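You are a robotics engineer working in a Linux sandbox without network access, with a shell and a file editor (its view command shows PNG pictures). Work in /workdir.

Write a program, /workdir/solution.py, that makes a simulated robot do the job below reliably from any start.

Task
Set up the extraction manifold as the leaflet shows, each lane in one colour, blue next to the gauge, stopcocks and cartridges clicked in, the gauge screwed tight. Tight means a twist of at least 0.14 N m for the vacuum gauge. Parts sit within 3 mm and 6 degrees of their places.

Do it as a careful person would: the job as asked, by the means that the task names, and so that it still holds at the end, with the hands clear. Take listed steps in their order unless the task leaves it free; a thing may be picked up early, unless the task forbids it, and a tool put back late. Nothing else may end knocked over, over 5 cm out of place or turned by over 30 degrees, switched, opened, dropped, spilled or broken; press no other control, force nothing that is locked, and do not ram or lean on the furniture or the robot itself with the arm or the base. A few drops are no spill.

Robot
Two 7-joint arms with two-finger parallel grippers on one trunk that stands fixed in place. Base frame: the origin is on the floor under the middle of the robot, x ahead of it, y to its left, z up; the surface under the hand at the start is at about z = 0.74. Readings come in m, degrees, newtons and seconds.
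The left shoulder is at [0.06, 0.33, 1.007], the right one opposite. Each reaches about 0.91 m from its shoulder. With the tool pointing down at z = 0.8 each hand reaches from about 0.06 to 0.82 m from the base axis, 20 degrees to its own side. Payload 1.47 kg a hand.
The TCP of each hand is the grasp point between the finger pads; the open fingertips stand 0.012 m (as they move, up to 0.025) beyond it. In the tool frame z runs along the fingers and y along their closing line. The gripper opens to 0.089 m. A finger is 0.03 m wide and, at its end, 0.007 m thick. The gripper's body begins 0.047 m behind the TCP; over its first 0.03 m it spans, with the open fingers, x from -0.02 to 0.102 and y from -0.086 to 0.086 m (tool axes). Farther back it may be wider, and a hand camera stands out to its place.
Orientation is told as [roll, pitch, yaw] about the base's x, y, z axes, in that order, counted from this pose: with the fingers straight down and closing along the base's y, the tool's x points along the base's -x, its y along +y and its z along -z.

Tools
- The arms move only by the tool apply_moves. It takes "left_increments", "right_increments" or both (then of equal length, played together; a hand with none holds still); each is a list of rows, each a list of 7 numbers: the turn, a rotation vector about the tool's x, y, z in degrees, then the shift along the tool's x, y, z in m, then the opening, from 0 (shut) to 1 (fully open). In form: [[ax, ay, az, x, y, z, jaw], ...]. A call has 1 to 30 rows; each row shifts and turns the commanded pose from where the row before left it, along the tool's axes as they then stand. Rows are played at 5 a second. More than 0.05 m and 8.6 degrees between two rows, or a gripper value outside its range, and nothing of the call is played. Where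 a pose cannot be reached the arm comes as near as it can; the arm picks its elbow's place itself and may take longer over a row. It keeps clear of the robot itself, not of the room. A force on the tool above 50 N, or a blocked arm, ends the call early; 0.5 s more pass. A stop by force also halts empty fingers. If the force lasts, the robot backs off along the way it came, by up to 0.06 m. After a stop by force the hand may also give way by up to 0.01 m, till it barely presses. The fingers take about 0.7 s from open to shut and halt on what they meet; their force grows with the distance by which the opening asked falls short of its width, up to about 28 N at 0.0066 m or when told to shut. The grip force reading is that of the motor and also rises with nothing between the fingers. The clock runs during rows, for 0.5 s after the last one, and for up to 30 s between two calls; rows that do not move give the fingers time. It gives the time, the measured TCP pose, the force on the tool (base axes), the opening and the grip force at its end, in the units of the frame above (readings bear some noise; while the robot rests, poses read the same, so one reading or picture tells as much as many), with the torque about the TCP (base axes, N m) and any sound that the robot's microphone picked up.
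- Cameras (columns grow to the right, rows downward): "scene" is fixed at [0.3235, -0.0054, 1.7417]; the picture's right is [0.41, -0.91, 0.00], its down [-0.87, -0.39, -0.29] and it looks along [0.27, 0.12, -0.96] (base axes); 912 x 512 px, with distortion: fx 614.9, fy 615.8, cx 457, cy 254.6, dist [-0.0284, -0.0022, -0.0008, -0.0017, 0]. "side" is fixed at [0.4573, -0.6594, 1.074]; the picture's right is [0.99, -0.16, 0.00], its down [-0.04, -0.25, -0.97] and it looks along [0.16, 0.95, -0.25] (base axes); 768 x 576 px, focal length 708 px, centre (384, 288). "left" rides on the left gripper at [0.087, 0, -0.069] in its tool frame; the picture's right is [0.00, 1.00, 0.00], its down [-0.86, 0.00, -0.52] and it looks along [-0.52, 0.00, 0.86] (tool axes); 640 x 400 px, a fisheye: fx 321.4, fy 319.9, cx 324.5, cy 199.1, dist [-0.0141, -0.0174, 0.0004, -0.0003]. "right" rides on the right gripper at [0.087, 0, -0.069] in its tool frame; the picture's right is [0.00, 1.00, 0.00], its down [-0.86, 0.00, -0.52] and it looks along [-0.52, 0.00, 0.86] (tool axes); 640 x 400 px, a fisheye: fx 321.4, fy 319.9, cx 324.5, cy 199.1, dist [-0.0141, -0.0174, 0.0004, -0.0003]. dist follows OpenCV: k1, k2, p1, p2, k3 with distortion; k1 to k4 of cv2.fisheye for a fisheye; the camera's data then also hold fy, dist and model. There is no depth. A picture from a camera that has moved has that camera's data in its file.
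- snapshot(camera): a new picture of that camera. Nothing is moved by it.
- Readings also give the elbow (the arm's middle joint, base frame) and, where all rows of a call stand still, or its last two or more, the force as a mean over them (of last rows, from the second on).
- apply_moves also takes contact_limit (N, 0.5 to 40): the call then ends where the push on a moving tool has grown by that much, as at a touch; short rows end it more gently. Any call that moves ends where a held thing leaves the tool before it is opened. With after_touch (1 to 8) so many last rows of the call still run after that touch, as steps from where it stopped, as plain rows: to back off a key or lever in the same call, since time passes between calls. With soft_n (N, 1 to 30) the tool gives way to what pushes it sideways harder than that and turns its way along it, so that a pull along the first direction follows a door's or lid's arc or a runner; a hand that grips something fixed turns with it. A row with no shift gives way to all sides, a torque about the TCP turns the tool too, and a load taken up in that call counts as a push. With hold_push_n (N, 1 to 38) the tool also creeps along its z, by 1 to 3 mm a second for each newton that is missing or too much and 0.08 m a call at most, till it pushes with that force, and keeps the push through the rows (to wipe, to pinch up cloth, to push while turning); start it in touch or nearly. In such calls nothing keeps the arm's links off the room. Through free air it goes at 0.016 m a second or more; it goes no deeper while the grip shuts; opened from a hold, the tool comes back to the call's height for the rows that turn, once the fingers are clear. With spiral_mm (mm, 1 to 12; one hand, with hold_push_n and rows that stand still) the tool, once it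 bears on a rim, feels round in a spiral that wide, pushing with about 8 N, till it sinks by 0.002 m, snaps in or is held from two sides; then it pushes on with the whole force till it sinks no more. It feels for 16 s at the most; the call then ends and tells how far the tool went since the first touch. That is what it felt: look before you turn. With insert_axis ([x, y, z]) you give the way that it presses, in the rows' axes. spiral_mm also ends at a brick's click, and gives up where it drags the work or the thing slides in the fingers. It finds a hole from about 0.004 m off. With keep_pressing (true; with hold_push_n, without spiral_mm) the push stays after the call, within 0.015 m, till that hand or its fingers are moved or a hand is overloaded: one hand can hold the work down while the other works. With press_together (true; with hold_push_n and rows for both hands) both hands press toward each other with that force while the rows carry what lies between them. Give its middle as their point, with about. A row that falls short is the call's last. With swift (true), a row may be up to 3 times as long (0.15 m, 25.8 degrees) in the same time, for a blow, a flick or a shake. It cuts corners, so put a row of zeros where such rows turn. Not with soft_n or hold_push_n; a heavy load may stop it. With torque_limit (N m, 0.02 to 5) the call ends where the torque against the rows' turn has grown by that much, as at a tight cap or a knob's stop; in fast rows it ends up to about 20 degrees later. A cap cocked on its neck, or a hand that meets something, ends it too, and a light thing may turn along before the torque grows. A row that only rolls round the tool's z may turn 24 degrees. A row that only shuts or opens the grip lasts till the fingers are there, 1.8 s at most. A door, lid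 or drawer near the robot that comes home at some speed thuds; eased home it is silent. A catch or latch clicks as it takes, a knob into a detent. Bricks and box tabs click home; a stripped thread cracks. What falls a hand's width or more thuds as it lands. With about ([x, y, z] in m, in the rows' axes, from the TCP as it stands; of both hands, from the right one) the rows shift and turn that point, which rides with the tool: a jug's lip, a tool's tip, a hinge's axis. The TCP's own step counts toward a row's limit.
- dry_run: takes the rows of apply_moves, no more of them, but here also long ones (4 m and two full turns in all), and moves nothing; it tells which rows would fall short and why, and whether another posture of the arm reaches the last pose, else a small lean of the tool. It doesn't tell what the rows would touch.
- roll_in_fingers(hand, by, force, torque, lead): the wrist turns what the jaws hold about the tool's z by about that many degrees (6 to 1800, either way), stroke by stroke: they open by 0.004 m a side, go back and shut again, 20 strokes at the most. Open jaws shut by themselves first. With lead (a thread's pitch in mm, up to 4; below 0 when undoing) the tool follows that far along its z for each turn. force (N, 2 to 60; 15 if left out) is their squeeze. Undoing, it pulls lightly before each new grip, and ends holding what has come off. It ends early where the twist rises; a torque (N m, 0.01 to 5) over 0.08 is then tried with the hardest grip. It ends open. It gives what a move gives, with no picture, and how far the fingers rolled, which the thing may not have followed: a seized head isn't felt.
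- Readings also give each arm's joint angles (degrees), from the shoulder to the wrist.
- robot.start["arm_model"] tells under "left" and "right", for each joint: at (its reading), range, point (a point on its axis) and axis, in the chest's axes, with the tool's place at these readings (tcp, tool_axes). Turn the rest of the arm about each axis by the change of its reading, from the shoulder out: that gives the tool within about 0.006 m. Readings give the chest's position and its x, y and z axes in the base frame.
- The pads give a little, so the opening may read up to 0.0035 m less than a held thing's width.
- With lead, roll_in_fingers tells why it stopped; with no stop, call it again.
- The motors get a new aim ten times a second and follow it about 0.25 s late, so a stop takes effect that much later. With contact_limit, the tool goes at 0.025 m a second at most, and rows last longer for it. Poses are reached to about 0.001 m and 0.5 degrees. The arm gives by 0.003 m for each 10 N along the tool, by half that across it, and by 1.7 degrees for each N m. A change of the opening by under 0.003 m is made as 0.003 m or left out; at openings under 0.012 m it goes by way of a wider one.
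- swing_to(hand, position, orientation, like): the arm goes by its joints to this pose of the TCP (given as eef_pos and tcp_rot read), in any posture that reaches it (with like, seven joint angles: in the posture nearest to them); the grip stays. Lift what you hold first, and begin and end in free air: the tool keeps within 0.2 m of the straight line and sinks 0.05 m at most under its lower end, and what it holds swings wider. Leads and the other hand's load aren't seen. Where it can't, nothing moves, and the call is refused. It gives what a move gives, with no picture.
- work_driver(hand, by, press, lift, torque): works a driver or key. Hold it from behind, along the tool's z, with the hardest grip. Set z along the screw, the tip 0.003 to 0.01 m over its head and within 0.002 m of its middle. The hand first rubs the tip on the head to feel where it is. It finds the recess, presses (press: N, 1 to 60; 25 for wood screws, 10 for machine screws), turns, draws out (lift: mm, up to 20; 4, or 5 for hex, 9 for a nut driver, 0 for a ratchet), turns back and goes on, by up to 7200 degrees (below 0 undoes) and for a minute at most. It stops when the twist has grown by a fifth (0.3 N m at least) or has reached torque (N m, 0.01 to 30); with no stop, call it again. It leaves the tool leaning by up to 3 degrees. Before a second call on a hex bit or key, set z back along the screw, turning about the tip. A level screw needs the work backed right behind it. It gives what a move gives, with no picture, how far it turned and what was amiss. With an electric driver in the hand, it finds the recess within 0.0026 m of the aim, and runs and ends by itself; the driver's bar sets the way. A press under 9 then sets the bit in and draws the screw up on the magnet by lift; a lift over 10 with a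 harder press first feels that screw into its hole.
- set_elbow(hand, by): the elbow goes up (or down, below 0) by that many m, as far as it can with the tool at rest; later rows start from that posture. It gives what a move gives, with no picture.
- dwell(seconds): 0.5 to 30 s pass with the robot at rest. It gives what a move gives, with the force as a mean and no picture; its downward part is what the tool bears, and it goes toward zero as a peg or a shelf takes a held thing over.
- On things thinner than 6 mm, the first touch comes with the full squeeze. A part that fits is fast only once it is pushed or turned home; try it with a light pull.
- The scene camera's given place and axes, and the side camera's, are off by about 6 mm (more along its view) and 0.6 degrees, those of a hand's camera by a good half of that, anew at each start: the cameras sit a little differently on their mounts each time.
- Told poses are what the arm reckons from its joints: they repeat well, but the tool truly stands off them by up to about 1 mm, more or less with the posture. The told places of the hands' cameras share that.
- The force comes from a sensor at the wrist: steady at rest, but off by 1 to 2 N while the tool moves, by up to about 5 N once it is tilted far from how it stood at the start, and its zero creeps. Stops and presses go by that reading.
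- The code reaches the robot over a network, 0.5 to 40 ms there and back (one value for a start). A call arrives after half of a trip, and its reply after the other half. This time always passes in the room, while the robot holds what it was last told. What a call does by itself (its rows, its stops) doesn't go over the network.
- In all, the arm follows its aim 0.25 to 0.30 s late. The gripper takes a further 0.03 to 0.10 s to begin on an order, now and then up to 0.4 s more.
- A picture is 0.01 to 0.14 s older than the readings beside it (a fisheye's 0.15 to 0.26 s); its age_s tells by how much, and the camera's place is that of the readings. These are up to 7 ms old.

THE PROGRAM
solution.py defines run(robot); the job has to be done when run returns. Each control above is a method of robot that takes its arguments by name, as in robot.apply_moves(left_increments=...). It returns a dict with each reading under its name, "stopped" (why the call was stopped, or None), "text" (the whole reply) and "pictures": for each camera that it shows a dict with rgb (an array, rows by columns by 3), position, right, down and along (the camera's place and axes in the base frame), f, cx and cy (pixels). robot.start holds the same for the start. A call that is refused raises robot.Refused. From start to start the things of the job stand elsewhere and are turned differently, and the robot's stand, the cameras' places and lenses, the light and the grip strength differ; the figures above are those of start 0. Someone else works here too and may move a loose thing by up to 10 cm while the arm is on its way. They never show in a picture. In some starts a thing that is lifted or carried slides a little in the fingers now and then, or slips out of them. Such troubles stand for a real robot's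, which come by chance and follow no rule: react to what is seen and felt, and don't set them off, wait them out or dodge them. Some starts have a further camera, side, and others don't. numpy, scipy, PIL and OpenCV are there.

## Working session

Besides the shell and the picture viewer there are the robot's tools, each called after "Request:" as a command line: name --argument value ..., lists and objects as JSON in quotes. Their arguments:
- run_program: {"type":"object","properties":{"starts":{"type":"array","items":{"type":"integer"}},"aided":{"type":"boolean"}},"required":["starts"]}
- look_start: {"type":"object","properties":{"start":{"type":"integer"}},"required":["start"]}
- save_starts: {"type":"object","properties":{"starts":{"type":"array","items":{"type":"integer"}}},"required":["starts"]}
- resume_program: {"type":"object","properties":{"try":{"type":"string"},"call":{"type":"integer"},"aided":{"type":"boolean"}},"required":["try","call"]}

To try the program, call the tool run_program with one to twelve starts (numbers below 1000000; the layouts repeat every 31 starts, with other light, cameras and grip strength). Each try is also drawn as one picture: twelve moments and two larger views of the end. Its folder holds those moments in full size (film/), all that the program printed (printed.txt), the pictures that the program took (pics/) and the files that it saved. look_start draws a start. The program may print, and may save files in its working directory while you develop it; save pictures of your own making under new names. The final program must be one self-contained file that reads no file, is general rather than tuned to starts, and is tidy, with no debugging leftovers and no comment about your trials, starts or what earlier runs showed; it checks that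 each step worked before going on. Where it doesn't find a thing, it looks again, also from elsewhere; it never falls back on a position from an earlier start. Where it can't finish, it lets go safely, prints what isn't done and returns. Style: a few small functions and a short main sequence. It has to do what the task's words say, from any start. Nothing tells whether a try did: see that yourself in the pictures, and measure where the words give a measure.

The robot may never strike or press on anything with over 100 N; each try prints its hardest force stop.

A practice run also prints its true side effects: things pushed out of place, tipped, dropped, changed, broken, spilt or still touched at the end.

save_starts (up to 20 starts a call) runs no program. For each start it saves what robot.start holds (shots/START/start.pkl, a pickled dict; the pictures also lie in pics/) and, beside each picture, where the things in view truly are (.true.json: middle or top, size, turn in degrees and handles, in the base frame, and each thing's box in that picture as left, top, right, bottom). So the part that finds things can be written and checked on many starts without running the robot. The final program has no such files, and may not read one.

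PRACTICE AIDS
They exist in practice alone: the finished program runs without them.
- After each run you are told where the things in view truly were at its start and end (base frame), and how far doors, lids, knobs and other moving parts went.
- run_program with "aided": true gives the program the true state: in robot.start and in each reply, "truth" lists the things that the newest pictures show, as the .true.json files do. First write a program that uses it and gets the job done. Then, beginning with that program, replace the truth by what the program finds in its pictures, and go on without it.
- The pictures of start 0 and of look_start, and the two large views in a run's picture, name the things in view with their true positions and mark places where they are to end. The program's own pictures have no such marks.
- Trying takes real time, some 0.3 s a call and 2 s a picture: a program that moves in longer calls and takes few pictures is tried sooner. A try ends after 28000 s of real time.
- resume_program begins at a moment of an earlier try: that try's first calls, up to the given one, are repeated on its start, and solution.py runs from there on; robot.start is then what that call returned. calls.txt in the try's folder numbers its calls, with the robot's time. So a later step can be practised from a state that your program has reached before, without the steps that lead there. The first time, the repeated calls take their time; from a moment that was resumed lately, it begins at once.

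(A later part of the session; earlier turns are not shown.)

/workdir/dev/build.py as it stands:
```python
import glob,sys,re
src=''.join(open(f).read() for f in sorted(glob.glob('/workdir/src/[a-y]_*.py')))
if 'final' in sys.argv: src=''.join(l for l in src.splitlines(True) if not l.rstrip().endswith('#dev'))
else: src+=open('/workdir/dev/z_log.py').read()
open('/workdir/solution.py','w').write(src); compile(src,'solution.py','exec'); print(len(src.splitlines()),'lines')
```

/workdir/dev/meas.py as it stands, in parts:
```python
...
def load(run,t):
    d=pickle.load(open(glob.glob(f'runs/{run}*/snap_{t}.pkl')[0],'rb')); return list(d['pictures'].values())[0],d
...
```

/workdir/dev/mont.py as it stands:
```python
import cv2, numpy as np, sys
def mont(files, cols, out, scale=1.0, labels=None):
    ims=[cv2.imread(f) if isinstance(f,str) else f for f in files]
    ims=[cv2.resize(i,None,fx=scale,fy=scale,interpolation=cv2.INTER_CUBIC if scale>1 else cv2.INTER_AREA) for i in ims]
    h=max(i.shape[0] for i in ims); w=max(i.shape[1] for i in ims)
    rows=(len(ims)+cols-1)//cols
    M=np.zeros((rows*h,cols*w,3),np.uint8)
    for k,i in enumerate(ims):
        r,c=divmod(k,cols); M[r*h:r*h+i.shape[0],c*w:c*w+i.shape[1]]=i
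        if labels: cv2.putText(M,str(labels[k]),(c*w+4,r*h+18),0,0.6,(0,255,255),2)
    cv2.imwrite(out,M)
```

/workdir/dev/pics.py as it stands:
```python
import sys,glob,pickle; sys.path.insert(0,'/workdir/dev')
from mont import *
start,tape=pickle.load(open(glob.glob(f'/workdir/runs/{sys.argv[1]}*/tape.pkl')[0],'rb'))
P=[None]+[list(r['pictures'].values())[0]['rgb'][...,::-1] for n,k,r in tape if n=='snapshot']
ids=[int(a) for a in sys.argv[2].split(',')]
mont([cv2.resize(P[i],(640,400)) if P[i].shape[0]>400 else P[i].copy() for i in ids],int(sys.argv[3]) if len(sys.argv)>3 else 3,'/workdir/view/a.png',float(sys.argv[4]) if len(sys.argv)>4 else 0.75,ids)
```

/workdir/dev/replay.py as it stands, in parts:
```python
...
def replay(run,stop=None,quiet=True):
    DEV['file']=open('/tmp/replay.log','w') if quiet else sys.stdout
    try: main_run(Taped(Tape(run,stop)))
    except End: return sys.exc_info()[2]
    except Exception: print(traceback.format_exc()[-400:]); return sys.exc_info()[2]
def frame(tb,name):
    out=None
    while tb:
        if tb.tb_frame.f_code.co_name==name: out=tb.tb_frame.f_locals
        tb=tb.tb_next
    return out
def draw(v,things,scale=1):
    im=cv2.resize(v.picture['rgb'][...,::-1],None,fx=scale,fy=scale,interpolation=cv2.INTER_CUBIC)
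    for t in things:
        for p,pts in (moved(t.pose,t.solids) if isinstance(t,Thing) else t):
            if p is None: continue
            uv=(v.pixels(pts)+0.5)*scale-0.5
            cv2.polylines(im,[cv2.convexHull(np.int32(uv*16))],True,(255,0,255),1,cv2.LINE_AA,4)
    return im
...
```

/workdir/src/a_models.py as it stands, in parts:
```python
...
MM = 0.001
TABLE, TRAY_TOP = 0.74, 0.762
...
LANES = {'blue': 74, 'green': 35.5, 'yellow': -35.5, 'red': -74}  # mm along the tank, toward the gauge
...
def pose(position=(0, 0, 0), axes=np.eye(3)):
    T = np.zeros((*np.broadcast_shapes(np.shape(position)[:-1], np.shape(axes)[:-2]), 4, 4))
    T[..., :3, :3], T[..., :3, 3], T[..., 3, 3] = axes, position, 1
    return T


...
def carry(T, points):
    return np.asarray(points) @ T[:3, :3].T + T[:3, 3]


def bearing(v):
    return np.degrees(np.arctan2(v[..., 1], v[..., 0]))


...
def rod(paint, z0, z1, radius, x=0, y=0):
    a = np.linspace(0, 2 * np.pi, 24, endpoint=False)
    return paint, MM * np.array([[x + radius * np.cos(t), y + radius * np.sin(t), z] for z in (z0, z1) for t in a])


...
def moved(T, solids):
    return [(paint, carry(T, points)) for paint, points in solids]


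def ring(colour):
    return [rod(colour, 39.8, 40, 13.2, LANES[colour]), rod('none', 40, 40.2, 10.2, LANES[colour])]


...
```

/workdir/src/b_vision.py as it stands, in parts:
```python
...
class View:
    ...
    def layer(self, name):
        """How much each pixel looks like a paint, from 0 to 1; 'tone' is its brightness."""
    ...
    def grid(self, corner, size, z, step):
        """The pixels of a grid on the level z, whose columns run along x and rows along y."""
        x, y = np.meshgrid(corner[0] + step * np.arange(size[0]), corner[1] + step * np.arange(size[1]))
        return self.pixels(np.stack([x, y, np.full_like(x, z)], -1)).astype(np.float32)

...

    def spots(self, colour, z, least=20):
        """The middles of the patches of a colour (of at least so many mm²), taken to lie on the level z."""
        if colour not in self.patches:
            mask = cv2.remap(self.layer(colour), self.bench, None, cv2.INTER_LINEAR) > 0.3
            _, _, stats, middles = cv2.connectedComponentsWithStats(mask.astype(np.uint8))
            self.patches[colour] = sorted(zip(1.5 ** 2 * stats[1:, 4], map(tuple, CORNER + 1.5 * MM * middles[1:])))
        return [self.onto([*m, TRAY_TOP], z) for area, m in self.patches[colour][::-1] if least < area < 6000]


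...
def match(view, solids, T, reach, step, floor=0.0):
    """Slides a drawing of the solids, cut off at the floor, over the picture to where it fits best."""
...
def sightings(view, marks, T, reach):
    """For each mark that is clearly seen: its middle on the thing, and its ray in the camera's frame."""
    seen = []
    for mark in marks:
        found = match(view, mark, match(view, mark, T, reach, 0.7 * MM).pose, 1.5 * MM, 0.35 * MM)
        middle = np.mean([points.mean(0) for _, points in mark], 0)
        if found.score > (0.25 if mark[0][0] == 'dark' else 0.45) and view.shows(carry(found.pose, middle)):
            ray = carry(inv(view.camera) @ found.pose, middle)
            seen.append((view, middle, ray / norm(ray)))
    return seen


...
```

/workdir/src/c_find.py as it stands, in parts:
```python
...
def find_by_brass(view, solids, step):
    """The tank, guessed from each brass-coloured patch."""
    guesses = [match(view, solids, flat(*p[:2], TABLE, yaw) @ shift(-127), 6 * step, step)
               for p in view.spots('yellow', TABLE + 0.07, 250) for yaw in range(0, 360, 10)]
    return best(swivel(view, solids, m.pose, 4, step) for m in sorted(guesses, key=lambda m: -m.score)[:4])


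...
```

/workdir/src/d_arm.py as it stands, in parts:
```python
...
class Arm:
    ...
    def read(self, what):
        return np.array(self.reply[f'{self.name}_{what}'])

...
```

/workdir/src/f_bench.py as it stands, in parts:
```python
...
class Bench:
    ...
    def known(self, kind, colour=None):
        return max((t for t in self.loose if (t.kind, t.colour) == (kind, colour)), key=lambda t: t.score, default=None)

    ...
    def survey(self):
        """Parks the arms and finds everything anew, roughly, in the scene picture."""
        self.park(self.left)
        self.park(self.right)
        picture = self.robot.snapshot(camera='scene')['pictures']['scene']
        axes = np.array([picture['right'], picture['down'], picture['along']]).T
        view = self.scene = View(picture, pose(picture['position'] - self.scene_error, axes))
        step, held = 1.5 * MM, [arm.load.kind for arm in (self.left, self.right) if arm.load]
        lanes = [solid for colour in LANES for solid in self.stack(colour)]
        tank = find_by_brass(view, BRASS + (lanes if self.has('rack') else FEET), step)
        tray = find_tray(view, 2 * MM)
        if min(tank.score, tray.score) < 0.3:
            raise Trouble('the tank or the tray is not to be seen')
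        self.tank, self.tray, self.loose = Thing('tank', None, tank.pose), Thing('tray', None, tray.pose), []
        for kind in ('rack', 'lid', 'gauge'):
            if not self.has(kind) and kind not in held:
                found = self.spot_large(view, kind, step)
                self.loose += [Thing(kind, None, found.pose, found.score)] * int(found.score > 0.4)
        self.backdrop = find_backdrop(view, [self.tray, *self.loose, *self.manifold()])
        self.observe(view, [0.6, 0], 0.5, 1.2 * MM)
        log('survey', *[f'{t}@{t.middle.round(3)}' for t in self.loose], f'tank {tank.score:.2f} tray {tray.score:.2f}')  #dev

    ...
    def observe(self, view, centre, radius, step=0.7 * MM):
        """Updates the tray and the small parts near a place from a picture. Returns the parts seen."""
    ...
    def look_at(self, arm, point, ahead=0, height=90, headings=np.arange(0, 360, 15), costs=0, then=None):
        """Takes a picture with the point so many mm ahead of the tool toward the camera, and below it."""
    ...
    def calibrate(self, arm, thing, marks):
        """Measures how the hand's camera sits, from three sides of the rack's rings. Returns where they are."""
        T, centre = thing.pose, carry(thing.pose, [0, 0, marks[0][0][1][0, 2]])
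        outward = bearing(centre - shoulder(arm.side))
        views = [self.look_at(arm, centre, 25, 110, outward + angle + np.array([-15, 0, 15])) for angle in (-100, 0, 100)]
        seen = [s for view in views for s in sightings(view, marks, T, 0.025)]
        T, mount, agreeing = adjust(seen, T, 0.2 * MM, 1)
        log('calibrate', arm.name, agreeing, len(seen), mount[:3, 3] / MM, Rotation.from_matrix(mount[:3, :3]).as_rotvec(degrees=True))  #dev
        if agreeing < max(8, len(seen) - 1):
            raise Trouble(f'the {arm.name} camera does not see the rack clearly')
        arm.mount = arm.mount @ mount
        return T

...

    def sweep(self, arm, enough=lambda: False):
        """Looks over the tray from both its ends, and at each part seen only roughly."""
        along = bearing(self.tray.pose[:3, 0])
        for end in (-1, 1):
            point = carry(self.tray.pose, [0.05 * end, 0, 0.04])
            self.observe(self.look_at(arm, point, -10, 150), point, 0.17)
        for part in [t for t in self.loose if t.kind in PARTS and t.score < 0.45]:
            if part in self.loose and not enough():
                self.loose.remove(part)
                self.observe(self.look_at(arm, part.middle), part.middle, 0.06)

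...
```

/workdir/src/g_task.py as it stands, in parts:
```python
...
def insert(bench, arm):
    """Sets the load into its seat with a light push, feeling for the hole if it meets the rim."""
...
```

View /workdir/view/a.png

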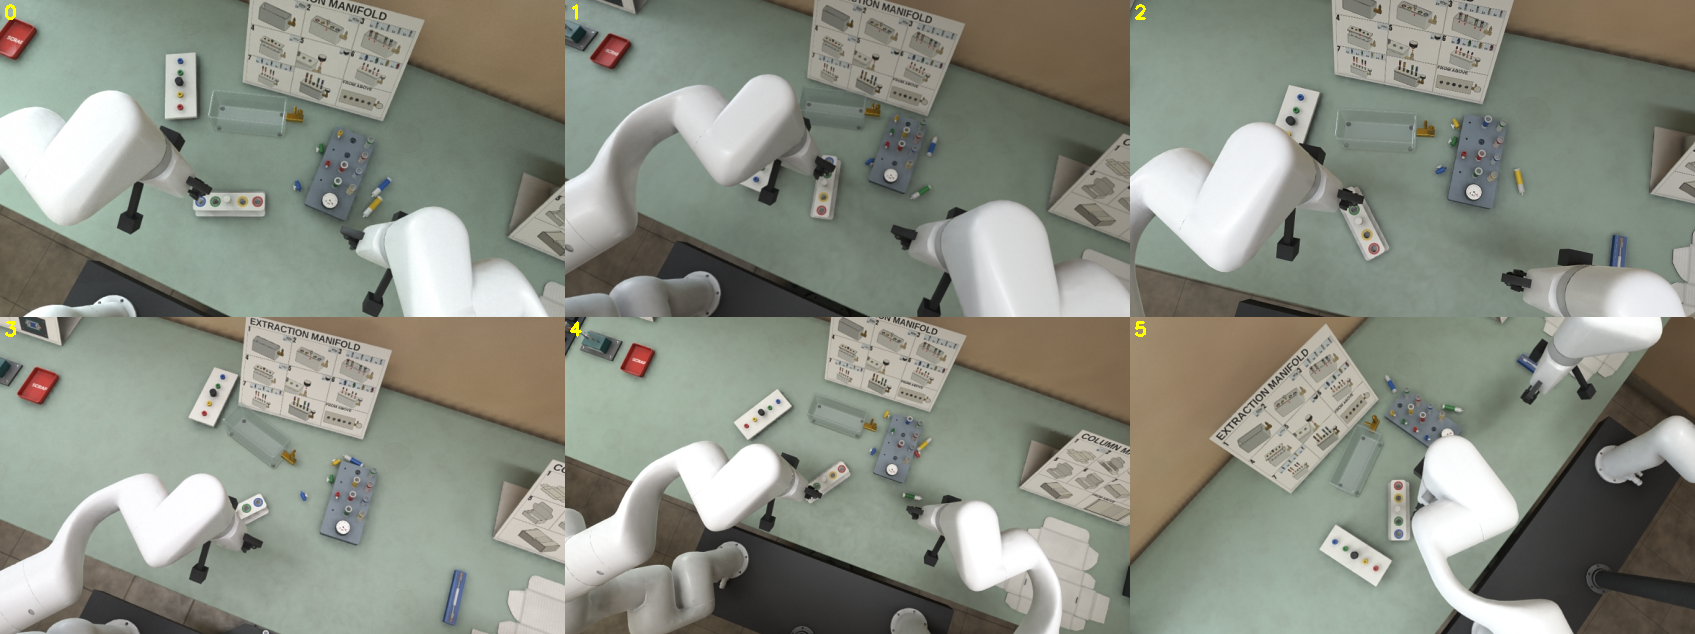

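```bash
cd /workdir; cat > dev/ed.py <<'E'
import glob
def rep(old,new,count=1):
    hits=[f for f in glob.glob('/workdir/src/*.py')+['/workdir/dev/z_log.py'] if old in open(f).read()]
    assert len(hits)==1,(len(hits),old[:80])
    s=open(hits[0]).read(); assert s.count(old)==count,(s.count(old),old[:80])
    open(hits[0],'w').write(s.replace(old,new))
def redef(head,new):
    """replaces the function/method that starts with the line `head`"""
    hits=[f for f in glob.glob('/workdir/src/*.py') if '\n'+head in open(f).read()]
    assert len(hits)==1,(len(hits),head)
    L=open(hits[0]).read().split('\n'); i=[k for k,l in enumerate(L) if l.startswith(head)]; assert len(i)==1,head
    i=i[0]; ind=len(head)-len(head.lstrip()); j=i+1
    while j<len(L) and (not L[j].strip() or len(L[j])-len(L[j].lstrip())>ind): j+=1
    while not L[j-1].strip(): j-=1
    if not new:
        while j<len(L) and not L[j].strip(): j+=1
    open(hits[0],'w').write('\n'.join(L[:i]+(new.strip('\n').split('\n') if new else [])+L[j:]))
E
python3 - <<'E'
import sys; sys.path.insert(0,'dev')
from ed import *
rep("rod(colour, 39.8, 40, 13.2, LANES[colour]), rod('none', 40, 40.2, 10.2, LANES[colour])","rod(colour, 39.8, 40, 13.9, LANES[colour]), rod('none', 40, 40.2, 9.9, LANES[colour])")
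rep("""        found = match(view, mark, match(view, mark, T, reach, 0.7 * MM).pose, 1.5 * MM, 0.35 * MM)
""","""        rough = match(view, mark, T, reach, 0.7 * MM)
        found = match(view, mark, rough.pose, 1.5 * MM, 0.4 * MM)
""")
rep("if found.score > (0.25 if mark[0][0] == 'dark' else 0.45) and","if max(rough.score, found.score) > (0.3 if mark[0][0] == 'dark' else 0.55) and")
rep("""    def spots(self, colour, z, least=20):
        \"\"\"The middles of the patches of a colour (of at least so many mm²), taken to lie on the level z.\"\"\"""","""    def spots(self, colour, z, least=20, most=1700):
        \"\"\"The middles of the patches of a colour (of so many mm²), taken to lie on the level z.\"\"\"""")
rep("if least < area < 6000]","if least < area < most]")
rep("view.spots('yellow', TABLE + 0.07, 250)","view.spots('yellow', TABLE + 0.07, 250, 6000)")
rep("self.observe(view, [0.6, 0], 0.5, 1.2 * MM)","self.observe(view, self.tray.middle, 0.36, 1.2 * MM)")
rep("self.look_at(arm, centre, 25, 110, outward","self.look_at(arm, centre, 0, 115, outward")
rep("if part in self.loose and not enough():","if part in self.loose and self.known(part.kind, part.colour).score < 0.45:")
rep("def sweep(self, arm, enough=lambda: False):","def sweep(self, arm):")
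rep("        along = bearing(self.tray.pose[:3, 0])\n","")
E
python3 dev/build.py
```

```text
1354 lines
```

Request:
run_program --starts '[0,4]' --aided true

```text
start 0: the program ran to its end; ended at 419 s after 196 calls; force stops 0; side effects: none; picture: runs/012_start0/film.png
truly, at the start (base frame, m): manifold tank middle [0.683, 0.221, 0.795], turned -73.0 degrees; tube rack middle [0.44, 0.191, 0.778], turned 114.0 degrees; manifold lid middle [0.688, 0.467, 0.768], turned 28.0 degrees; red collection tube middle [0.685, -0.082, 0.78], turned 90.0 degrees; yellow collection tube middle [0.593, -0.083, 0.78], turned 90.0 degrees; green collection tube middle [0.731, -0.082, 0.78], turned 90.0 degrees; blue collection tube middle [0.639, -0.083, 0.78], turned 90.0 degrees; red stopcock middle [0.635, -0.003, 0.77], turned -90.0 degrees; red cartridge middle [0.639, -0.043, 0.781], turned 90.0 degrees; yellow stopcock middle [0.727, -0.002, 0.77], turned -90.0 degrees; yellow cartridge middle [0.581, -0.154, 0.748], turned 67.0 degrees; green stopcock middle [0.676, 0.032, 0.745], turned 114.0 degrees; green cartridge middle [0.593, -0.043, 0.781], turned 90.0 degrees; blue stopcock middle [0.553, 0.049, 0.745], turned 129.0 degrees; blue cartridge middle [0.64, -0.158, 0.748], turned -104.0 degrees; vacuum gauge middle [0.543, -0.044, 0.78], turned -90.0 degrees
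truly, at the end (base frame, m): manifold tank middle [0.369, 0.109, 0.795], turned -77.0 degrees; tube rack middle [0.365, 0.132, 0.788], turned -77.0 degrees; manifold lid middle [0.364, 0.131, 0.848], turned -77.0 degrees; red collection tube middle [0.35, 0.203, 0.788], turned -43.0 degrees; yellow collection tube middle [0.358, 0.166, 0.788], turned 126.0 degrees; green collection tube middle [0.374, 0.097, 0.788], turned 27.0 degrees; blue collection tube middle [0.382, 0.06, 0.788], turned -139.0 degrees; red stopcock middle [0.635, -0.003, 0.77], turned -90.0 degrees; red cartridge middle [0.639, -0.043, 0.781], turned 90.0 degrees; yellow stopcock middle [0.727, -0.002, 0.77], turned -90.0 degrees; yellow cartridge middle [0.581, -0.154, 0.748], turned 67.0 degrees; green stopcock middle [0.676, 0.032, 0.745], turned 114.0 degrees; green cartridge middle [0.593, -0.043, 0.781], turned 90.0 degrees; blue stopcock middle [0.505, 0.031, 0.745], turned -91.0 degrees; blue cartridge middle [0.64, -0.158, 0.748], turned -104.0 degrees; vacuum gauge middle [0.395, -0.001, 0.858], turned -96.0 degrees
~~~~^^^^^^^^^^^^^^^^^^^^^^^^^^^^^^^^^^^^^^^^^^^^^^^^^^^^^^^^^^^^^^^^^^^^^^^^^^^
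  File "solution.py", line 580, in play
    if stopped := self.call('apply_moves', **{f'{self.name}_increments': rows[first:first + 30]}, **options):
                  ~~~~~~~~~^^^^^^^^^^^^^^^^^^^^^^^^^^^^^^^^^^^^^^^^^^^^^^^^^^^^^^^^^^^^^^^^^^^^^^^^^^^^^^^^^
  File "solution.py", line 574, in call
    raise Trouble(f'{lost} slipped out of the fingers')
<run_path>.Trouble: the blue stopcock slipped out of the fingers

start 4: the program ran to its end; ended at 21 s after 12 calls; force stops 0; side effects: none; picture: runs/012_start4/film.png
truly, at the start (base frame, m): manifold tank middle [0.663, 0.127, 0.795], turned -90.0 degrees; tube rack middle [0.431, 0.113, 0.778], turned 145.0 degrees; manifold lid middle [0.585, 0.416, 0.768], turned -31.0 degrees; red collection tube middle [0.688, -0.135, 0.78], turned 90.0 degrees; yellow collection tube middle [0.596, -0.135, 0.78], turned 90.0 degrees; green collection tube middle [0.734, -0.135, 0.78], turned 90.0 degrees; blue collection tube middle [0.642, -0.135, 0.78], turned 90.0 degrees; red stopcock middle [0.645, -0.169, 0.746], turned -39.0 degrees; red cartridge middle [0.642, -0.095, 0.781], turned 90.0 degrees; yellow stopcock middle [0.748, -0.016, 0.745], turned -102.0 degrees; yellow cartridge middle [0.69, -0.184, 0.748], turned -110.0 degrees; green stopcock middle [0.684, -0.055, 0.77], turned -90.0 degrees; green cartridge middle [0.487, -0.201, 0.748], turned -82.0 degrees; blue stopcock middle [0.598, -0.009, 0.745], turned -98.0 degrees; blue cartridge middle [0.734, -0.095, 0.781], turned 90.0 degrees; vacuum gauge middle [0.546, -0.095, 0.78], turned -90.0 degrees
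truly, at the end (base frame, m): manifold tank middle [0.663, 0.127, 0.795], turned -90.0 degrees; tube rack middle [0.431, 0.113, 0.778], turned 145.0 degrees; manifold lid middle [0.585, 0.416, 0.768], turned -31.0 degrees; red collection tube middle [0.688, -0.135, 0.78], turned 90.0 degrees; yellow collection tube middle [0.596, -0.135, 0.78], turned 90.0 degrees; green collection tube middle [0.734, -0.135, 0.78], turned 90.0 degrees; blue collection tube middle [0.642, -0.135, 0.78], turned 90.0 degrees; red stopcock middle [0.645, -0.169, 0.746], turned -39.0 degrees; red cartridge middle [0.642, -0.095, 0.781], turned 90.0 degrees; yellow stopcock middle [0.748, -0.016, 0.745], turned -102.0 degrees; yellow cartridge middle [0.69, -0.184, 0.748], turned -110.0 degrees; green stopcock middle [0.684, -0.055, 0.77], turned -90.0 degrees; green cartridge middle [0.487, -0.201, 0.748], turned -82.0 degrees; blue stopcock middle [0.598, -0.009, 0.745], turned -98.0 degrees; blue cartridge middle [0.734, -0.095, 0.781], turned 90.0 degrees; vacuum gauge middle [0.546, -0.095, 0.78], turned -90.0 degrees
Traceback (most recent call last):
  File "solution.py", line 1349, in run
    try: main_run(Taped(robot))
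         ~~~~~~~~^^^^^^^^^^^^^^
  File "solution.py", line 1294, in run
    T = bench.calibrate(bench.left, rack, lanes_of('rack'))
  File "solution.py", line 907, in calibrate
    raise Trouble(f'the {arm.name} camera does not see the rack clearly')
<run_path>.Trouble: the left camera does not see the rack clearly
```

```bash
cd /workdir; grep -v "^  File\|^    \S\|^Trace\|survey" runs/012_start0/log.txt | cut -c1-210; head -2 runs/012_start4/log.txt | cut -c1-200
```

```text
   21 #12 p4 calibrate left 12 12 [-1.351  5.014  1.543] [-0.075 -0.1   -0.023]
   25 #15 p5 hover the rack 0.570 False (1.0, ([-0.033,  0.008,  0.   ]), None) [err [0.6 0.1 0. ] yaw -0.3 tilt 0]
   25 #15 p5 plan left 0.220 direct 0.030 [ 0.916  0.401 -0.   ] [-0. -0. -1.]
   29 #17 p5 descended [ 0.528 -0.602  0.982] None
   30 #18 p5 gripped the rack 0.018 0.030
   38 #24 p6 measure rack 5 5 5 [ 1.867  2.555 -0.023] [err [-0.2  0.  -0. ] yaw 0.4 tilt 0]
   38 #24 p6 in hand 4 [ 0.125 -0.356  0.888] 0.130
   42 #27 p6 above [ 0.224  0.027 91.288] None
   47 #28 p6 lowered [ 0.124 -0.473  5.488] stopped in row 24 (left hand): the force on the tool changed by as much as was asked; the commanded pose now lies on the row's line, as far along as the tool got [-0.
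   64 #29 p6    text: ['the left tool went since the first touch: [0.0049, 0.0, 0.0003]']
   64 #29 p6 spiral [ 5.524 -0.673  5.688] None [-5.7  1.   9. ] 
   69 #33 p7 measure rack 5 5 5 [-0.154  0.095 -0.015] [err [-0.2  0.2 -0. ] yaw 0.4 tilt 0]
   69 #33 p7 in hand 4 [-0.529 -1.552 -3.364] -1.567
   72 #36 p7 above [ 0.143  0.247 90.524] None
   78 #37 p7 lowered [0.843 0.347 1.424] stopped in row 25 (left hand): the force on the tool changed by as much as was asked; the commanded pose now lies on the row's line, as far along as the tool got [ 0.  -
   80 #39 p7 FITTED rack None [err [-1.4  0.1  0. ] yaw 0.4 tilt 0]
   83 #42 p8 measure None 6 6 6 [-0.156  0.938  1.417] [err [0.5 0.6 1.4] yaw -0.1 tilt 0]
   83 #42 p8 tank goal [0.361 0.14  0.74 ] 4.979 inf
   92 #47 p8 drag [0.639 0.234 0.834] [  0.5  -0.3 -12.2] 0.0068 None
   99 #48 p8 drag [0.327 0.127 0.843] [  0.1  -0.5 -16.2] 0.0072 None
  108 #54 p9 measure None 6 6 6 [ 0.103 -0.604  1.076] [err [-0.3  0.2  1.1] yaw -0.6 tilt 0]
  125 #65 p12 calibrate right 11 11 [-0.357 -0.215 -7.347] [-0.057 -0.001  0.008]
  137 #74 p15 hover the blue tube 2.841 False ((0.93139726), ([0.997, 0.854, 0.   ]), None) [err [ 1.9 -0.1  0. ] yaw -90.0 tilt 0]
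  137 #74 p15 plan right 2.568 direct 0.028 [-0.866  0.5   -0.   ] [ 0. -0. -1.]
  142 #76 p15 descended [0.982 0.253 0.694] None
  143 #77 p15 gripped the blue tube 0.015 0.028
  151 #83 p16 measure tube 4 4 4 [-0.198  0.555 -0.06 ] [err [ 1.9  0.9 -0.1] yaw 0.1 tilt 0]
  158 #86 p16 above [ 0.305 -0.311 42.6  ] None
  161 #87 p16 lowered [-0.095 -0.411  0.1  ] stopped in row 14 (right hand): the force on the tool changed by as much as was asked; the commanded pose now lies on the row's line, as far along as the tool got [0
  163 #89 p16 FITTED tube blue [err [0.6 2.1 0. ] yaw 62.1 tilt 0]
  168 #94 p17 hover the green tube 1.968 False ((0.7370464), ([-3.23 ,  1.848,  0.   ]), None) [err [-0.8  1.2  0. ] yaw -90.0 tilt 0]
  168 #94 p17 plan right 1.125 direct 0.028 [ 0.853 -0.492  0.174] [ 0.15  -0.087 -0.985]
  173 #96 p17 descended [ 0.448 -0.603  0.077] None
  174 #97 p17 gripped the green tube 0.015 0.028
  180 #102 p18 measure tube 3 3 3 [ 1.732  0.028 -0.05 ] [err [ 2.5 -0.8 -0.1] yaw 0.2 tilt 0]
  187 #107 p18 above [-0.018 -0.1   42.3  ] None
  190 #108 p18 lowered [0.182 0.7   0.3  ] stopped in row 13 (right hand): the force on the tool changed by as much as was asked; the commanded pose now lies on the row's line, as far along as the tool got [0.2
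  193 #110 p18 FITTED tube green [err [0.9 1.2 0. ] yaw -103.8 tilt 0]
  197 #115 p19 hover the yellow tube 0.359 False ((0.95224804), ([0.584, 2.307, 0.   ]), None) [err [1.2 1.7 0. ] yaw -90.0 tilt 0]
  197 #115 p19 plan right 0.067 direct 0.028 [-0.259 -0.966 -0.   ] [ 0.  0. -1.]
  201 #117 p19 descended [ 0.239 -0.37   0.594] None
  203 #118 p19 gripped the yellow tube 0.015 0.028
  209 #124 p20 measure tube 2 2 2 [0.645 0.303 0.004] [err [ 3.  -1.3  0. ] yaw 0.1 tilt 0]
  214 #128 p20 above [ 0.148  0.035 41.9  ] None
  217 #129 p20 lowered [-0.152  0.535  0.3  ] stopped in row 12 (right hand): the force on the tool changed by as much as was asked; the commanded pose now lies on the row's line, as far along as the tool got [
  220 #131 p20 FITTED tube yellow [err [1.4 1.5 0. ] yaw 157.1 tilt 0]
  223 #134 p21 hover the red tube 2.920 False ((0.78768724), ([-2.575,  2.228,  0.   ]), None) [err [0.6 1.1 0. ] yaw -90.0 tilt 0]
  223 #134 p21 plan right 2.576 direct 0.028 [-0. -1. -0.] [ 0.  0. -1.]
  228 #136 p21 descended [0.324 0.421 1.094] None
  230 #137 p21 gripped the red tube 0.016 0.028
  236 #143 p22 measure tube 1 1 1 [ 0.282  0.023 -0.   ] [err [ 3.1 -1.6 -0. ] yaw 0.1 tilt 0]
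  242 #146 p22 above [-0.069 -0.207 41.1  ] None
  245 #147 p22 lowered [ 0.031 -0.307 -0.3  ] stopped in row 13 (right hand): the force on the tool changed by as much as was asked; the commanded pose now lies on the row's line, as far along as the tool got [
  248 #149 p22 FITTED tube red [err [0.2 0.1 0. ] yaw -33.9 tilt 0]
  256 #154 p23 hover the lid 0.587 False (1.0, ([2.747, 0.276, 0.   ]), None) [err [0.1 0.8 0. ] yaw 0.2 tilt 0]
  256 #154 p23 plan left 0.059 direct 0.034 [ 0.473 -0.881 -0.   ] [-0.  0. -1.]
  261 #156 p23 descended [-0.048 -0.122  0.759] None
  262 #157 p23 gripped the lid 0.022 0.034
  266 #161 p24 measure lid 6 6 6 [-1.003 -2.095  0.363] [err [ 0.5 -1.3  0.4] yaw -0.6 tilt 0]
  266 #161 p24 in hand 4 [-0.356 -0.365  2.018] -0.063
  269 #164 p24 above [ 0.014 -0.133 20.718] None
  272 #165 p24 lowered [-0.386  0.267  1.918] stopped in row 13 (left hand): the force on the tool changed by as much as was asked; the commanded pose now lies on the row's line, as far along as the tool got [-
  275 #167 p24 FITTED lid None [err [0.7 0.7 0. ] yaw -0.6 tilt 0]
  284 #172 p25 hover the gauge 0.896 False ((0.8376216), ([-1.939,  0.189,  0.   ]), None) [err [-0.9  0.7  0. ] yaw 90.0 tilt 0]
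  284 #172 p25 plan right 0.073 direct 0.054 [ 0.966  0.259 -0.   ] [-0. -0. -1.]
  288 #174 p25 descended [0.075 0.155 0.739] None
  289 #175 p25 gripped the gauge 0.042 0.054
  295 #180 p26 measure gauge 4 4 6 [-1.477 -0.444  0.976] [err [-0.2  0.   1. ] yaw -0.1 tilt 0]
  300 #183 p26 above [-0.017  0.091 13.9  ] None
  301 #184 p26 lowered [-0.517  0.391  7.6  ] stopped in row 5 (right hand): the force on the tool changed by as much as was asked; the commanded pose now lies on the row's line, as far along as the tool got [ 
  316 #185 p26    text: ['the right tool went since the first touch: [-0.0057, -0.008, -0.0006]']
  316 #185 p26 spiral [-6.317 -7.809  1.2  ] None [ 5.1 -6.5  7.9] 
  368 #186 p26    text: ['fingers rolled: 720.0', 'strokes: 6']
  368 #186 p26 roll None [ 0.396 -0.     0.884]
  406 #187 p26    text: ['fingers rolled: 343.0', 'strokes: 5', 'stopped: the twist at the wrist rose to the torque asked for']
  406 #187 p26 roll the twist at the wrist rose to the torque asked for [ 0.395 -0.     0.883]
  408 #189 p26 FITTED gauge None [err [5.7 8.9 2. ] yaw 22.9 tilt 0]
  411 #192 p27 hover the blue stopcock 1.957 False ((0.89039224), ([-0.261, -1.747,  0.   ]), np.int64(88)) [err [ 2.4 -3.2  1.5] yaw -2.2 tilt 90]
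  411 #192 p27 plan right 1.397 direct 0.032 [ 0.768  0.616 -0.174] [-0.135 -0.109 -0.985]
  416 #194 p27 descended [-1.025  0.077 -0.314] stopped in row 12 (right hand): the force on the tool changed by as much as was asked; the commanded pose now lies on the row's line, as far along as the tool got
  417 #195 p27 gripped the blue stopcock 0.020 0.032
  419 #196 p27    text: ['stopped in row 3 (right hand): the held thing left the tool; the commanded pose is now the measured one']
  419 #196 p27 Traceback (most recent call last):
         ~~~~~~~~^^^^^^^^^^^^^^
           ~~~~~~~~~^^^^^^^^^^^^^^^^^^^^^^^^^^^^^^^^^^^^^^^^^^^^^^^^^^^^^^^^^^^^^^^^^^^^^^^^^^^
                  ~~~~~~~~~^^^^^^^^^^^^^^^^^^^^^^^^^^^^^^^^^^^^^^^^^^^^^^^^^^^^^^^^^^^^^^^^^^^^^^^^^^^^^^^^^
<run_path>.Trouble: the blue stopcock slipped out of the fingers

  419 #196 p27 END cpu 19.459
    6 #3 p1 survey the rack@[0.426 0.12  0.77 ] the lid@[0.579 0.419 0.77 ] the gauge@[ 0.54  -0.089  0.792] the blue stopcock@[ 0.59  -0.008  0.746] the blue cartridge@[ 0.727 -0.089  0.793] the gree
   21 #12 p4 calibrate left 7 7 [-1.238  4.338 -9.561] [-0.192 -0.059  0.   ]
```

```bash
cd /workdir; cat > dev/tp.py <<'E'
import sys,glob,pickle,numpy as np
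np.set_printoptions(precision=4,suppress=True,linewidth=200)
start,tape=pickle.load(open(glob.glob(f'/workdir/runs/{sys.argv[1]}*/tape.pkl')[0],'rb'))
a,b=int(sys.argv[2]),int(sys.argv[3]); name=sys.argv[4] if len(sys.argv)>4 else None
for i in range(a,min(b,len(tape))+1):
    n,k,r=tape[i-1]
    if isinstance(r,str): print(i,n,'REFUSED',r); continue
    h=k.get('hand') or k.get('camera') or ('left' if 'left_increments' in k else 'right')
    if n=='snapshot': print(i,n,h); continue
    t=[x for x in r.get('truth',[]) if name and x['name']==name]
    print(i,'%.0f'%r['clock'],n[:5],h[0],{x:y for x,y in k.items() if x in('contact_limit','hold_push_n','spiral_mm','soft_n')} or '',np.array(r[h+'_eef_pos']),np.array(r[h+'_tcp_rot']).round(0),'F',np.array(r[h+'_ft_force']),'w',r[h+'_grip_width'],r[h+'_finger_force'],(r['stopped'] or '')[:0 if not r['stopped'] else 15],[l for l in r['text'].split('\n') if 'heard' in l] or '',*[(x['centre'],x['yaw'],x['tilt']) for x in t])
E
python3 dev/tp.py 012_start0 16 39 "tube rack"; python3 dev/tp.py 012_start0 192 196 "blue stopcock"; python3 dev/pics.py 012_start0 6,7,26,27 2 1
```

```text
16 26 apply l  [0.4407 0.1913 0.875 ] [  -0.   -0. -157.] F [ 0.  -0.4  0.1] w 0.0295 0.1   ([0.44, 0.191, 0.778], 114.0, 0)
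17 29 apply l {'contact_limit': 4} [0.4411 0.1905 0.8263] [  -0.    0. -156.] F [ 0.  -0.3  0. ] w 0.0295 0.0   ([0.44, 0.191, 0.778], 114.0, 0)
18 30 apply l  [0.441  0.1906 0.8264] [   0.    0. -156.] F [-0.2 -0.1  0.3] w 0.018 27.5   ([0.441, 0.191, 0.778], 114.0, 0)
19 31 apply l  [0.4405 0.191  0.8468] [   0.    0. -156.] F [ 0.1 -0.2 -1.5] w 0.018 28.1   ([0.441, 0.191, 0.798], 114.0, 0)
20 33 swing l  [0.528  0.1799 0.9269] [  1.   6. 167.] F [ 0.1 -0.2 -1.2] w 0.018 28.2   ([0.533, 0.178, 0.879], 77.0, 6)
21 36 swing l  [0.7    0.208  1.0009] [-6. -2. 56.] F [ 0.   0.  -1.3] w 0.018 28.6   ([0.705, 0.207, 0.953], -35.0, 7)
22 37 swing l  [0.731  0.2293 0.9413] [ 0.  0. 18.] F [ 0.2 -0.4 -1.1] w 0.018 27.6   ([0.731, 0.229, 0.893], -72.0, 0)
23 38 apply l  [0.7308 0.2295 0.9408] [ 0.  0. 19.] F [ 0.1 -0.4 -1.3] w 0.018 27.8   ([0.73, 0.229, 0.893], -71.0, 0)
24 snapshot left
25 40 swing l  [0.6756 0.244  0.9408] [ 0. -0. 17.] F [ 0.2 -0.4 -1.3] w 0.018 27.8   ([0.675, 0.244, 0.892], -73.0, 0)
26 41 apply l  [0.6757 0.244  0.9401] [ 0. -0. 17.] F [ 0.1 -0.4 -1.3] w 0.018 27.5   ([0.675, 0.244, 0.892], -73.0, 0)
27 42 apply l {'contact_limit': 4} [0.6759 0.2441 0.9267] [ 0. -0. 17.] F [ 0.  -0.1 -1.2] w 0.018 27.4   ([0.675, 0.244, 0.878], -73.0, 0)
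28 47 apply l {'contact_limit': 4} [0.6758 0.2436 0.8409] [ 0. -0. 17.] F [-0.3  0.   0.1] w 0.018 27.4 stopped in row   ([0.676, 0.243, 0.788], -73.0, 0)
29 64 apply l {'hold_push_n': 8, 'spiral_mm': 4} [0.6812 0.2434 0.8411] [ 0.  0. 19.] F [-5.7  1.   9. ] w 0.018 28.3   ([0.68, 0.243, 0.789], -73.0, 3)
30 66 apply l  [0.6814 0.2428 0.9356] [-0.  0. 18.] F [ 0.  -0.3 -1.6] w 0.018 27.8   ([0.68, 0.242, 0.884], -73.0, 3)
31 68 swing l  [0.7328 0.2274 0.9404] [-0.  0. 17.] F [ 0.1 -0.4 -1. ] w 0.018 27.9   ([0.731, 0.226, 0.888], -74.0, 3)
32 69 apply l  [0.7332 0.2278 0.9402] [ 0. -0. 17.] F [-0.1 -0.1 -1.3] w 0.018 28.6   ([0.732, 0.227, 0.888], -74.0, 2)
33 snapshot left
34 70 swing l  [0.6772 0.2439 0.9443] [-0.  0. 19.] F [ 0.1 -0.1 -1.3] w 0.018 27.7   ([0.675, 0.243, 0.892], -73.0, 3)
35 71 apply l  [0.6772 0.244  0.9438] [ 0.  0. 18.] F [ 0.  -0.2 -1.3] w 0.018 28.0   ([0.675, 0.243, 0.892], -73.0, 3)
36 72 apply l {'contact_limit': 4} [0.6775 0.2445 0.9293] [ 0. -0. 19.] F [ 0.2 -0.2 -1.3] w 0.018 28.0   ([0.676, 0.244, 0.877], -72.0, 2)
37 78 apply l {'contact_limit': 4} [0.6782 0.2446 0.8402] [ 0.  0. 19.] F [ 0.  -0.4 -1. ] w 0.018 27.6 stopped in row   ([0.677, 0.244, 0.788], -73.0, 0)
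38 79 apply l  [0.6781 0.2448 0.8411] [ 0.  0. 19.] F [ 0.1 -0.3  0.1] w 0.0299 0.0   ([0.677, 0.244, 0.788], -73.0, 0)
39 80 apply l  [0.6773 0.2447 0.8708] [ 0.  0. 19.] F [ 0.  -0.1 -0.4] w 0.0299 0.1   ([0.677, 0.244, 0.788], -73.0, 0)
192 snapshot right
193 413 apply r  [0.5628 0.0565 0.8179] [   0.  -10. -141.] F [0.3 0.2 0.2] w 0.0317 0.1   ([0.553, 0.049, 0.745], 129.0, 90)
194 416 apply r {'contact_limit': 2.5} [0.5622 0.0565 0.7674] [   0.  -10. -142.] F [0.3 0.4 0.8] w 0.0317 0.1 stopped in row   ([0.553, 0.049, 0.745], 129.0, 90)
195 417 apply r  [0.5623 0.0565 0.7678] [   0.  -10. -142.] F [0.4 0.2 1.2] w 0.0202 27.8   ([0.553, 0.049, 0.745], 127.0, 90)
196 419 apply r  [0.5626 0.0569 0.7875] [   0.  -10. -142.] F [0.  0.3 0.3] w 0.0 22.8 stopped in row   ([0.505, 0.031, 0.745], -91.0, 90)
```

View /workdir/view/a.png

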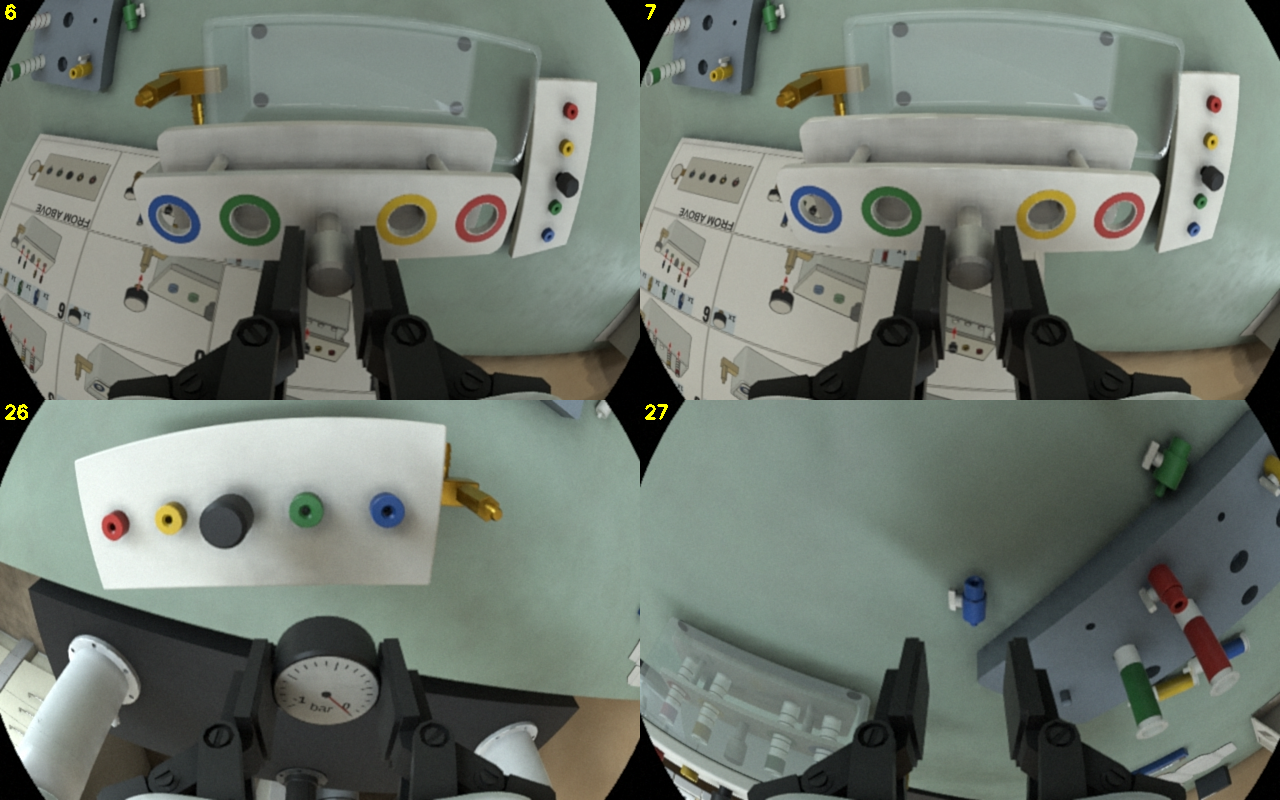

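```bash
cd /workdir; cat > dev/u12.py <<'E'
from replay import *
tb=replay('012_start4'); f=frame(tb,'calibrate'); T=f['thing'].pose
for v in f['views']:
    print([ (round(match(v,m,T,0.025,0.7*MM).score,2)) for m in f['marks']])
mont([draw(v,[moved(T,m) for m in f['marks']]) for v in f['views']],3,'view/a.png',0.8)
E
python3 dev/u12.py | tail -3
```

```text
[np.float32(0.57), np.float32(0.54), np.float32(0.63), np.float32(0.61)]
[np.float32(0.53), np.float32(0.43), np.float32(0.63), np.float32(0.65)]
[np.float32(0.52), np.float32(0.41), np.float32(0.6), np.float32(0.63)]
```

View /workdir/view/a.png

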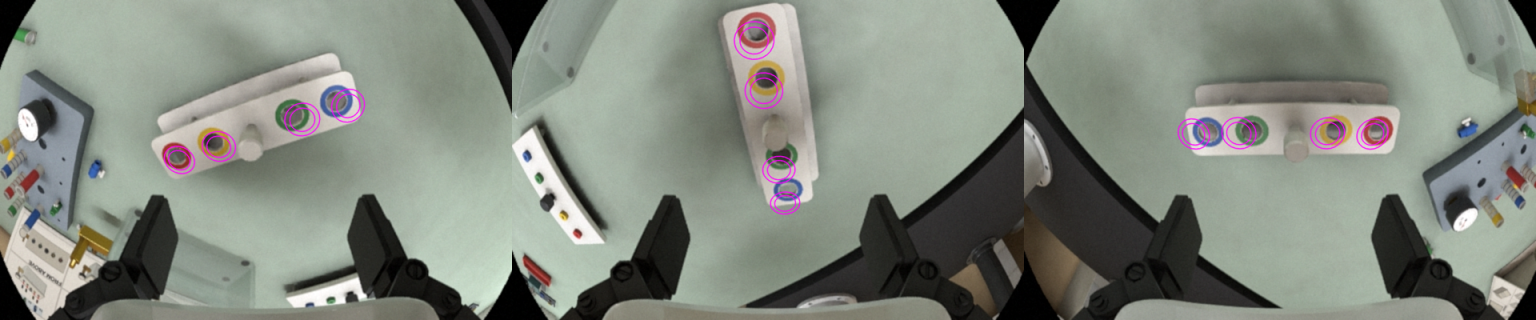

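```bash
cd /workdir; cat >> dev/u12.py <<'E'
ims=[]; v=f['views'][2]
for c,m in zip(LANES,f['marks']):
    r=match(v,m,T,0.025,1*MM); print(r.score); T2=r.pose
    p=carry(T2,[LANES[c]*MM,0,0.04]); g=v.grid(p[:2]-0.02,(200,200),p[2],0.0002)
    rgb=cv2.remap(v.picture['rgb'][...,::-1].copy(),g,None,cv2.INTER_CUBIC); L=cv2.remap(v.layer(c),g,None,cv2.INTER_LINEAR)
    L=cv2.cvtColor(np.uint8(L*255),cv2.COLOR_GRAY2BGR)
    for im in (rgb,L):
        for r in (13.9,9.9): cv2.circle(im,(100,100),int(r*5),(255,0,255),1)
    ims+=[rgb,L]
mont(ims,8,'view/a.png')
E
python3 dev/u12.py | tail -4
```

```text
0.5614709
0.43386525
0.63259566
0.6470404
```

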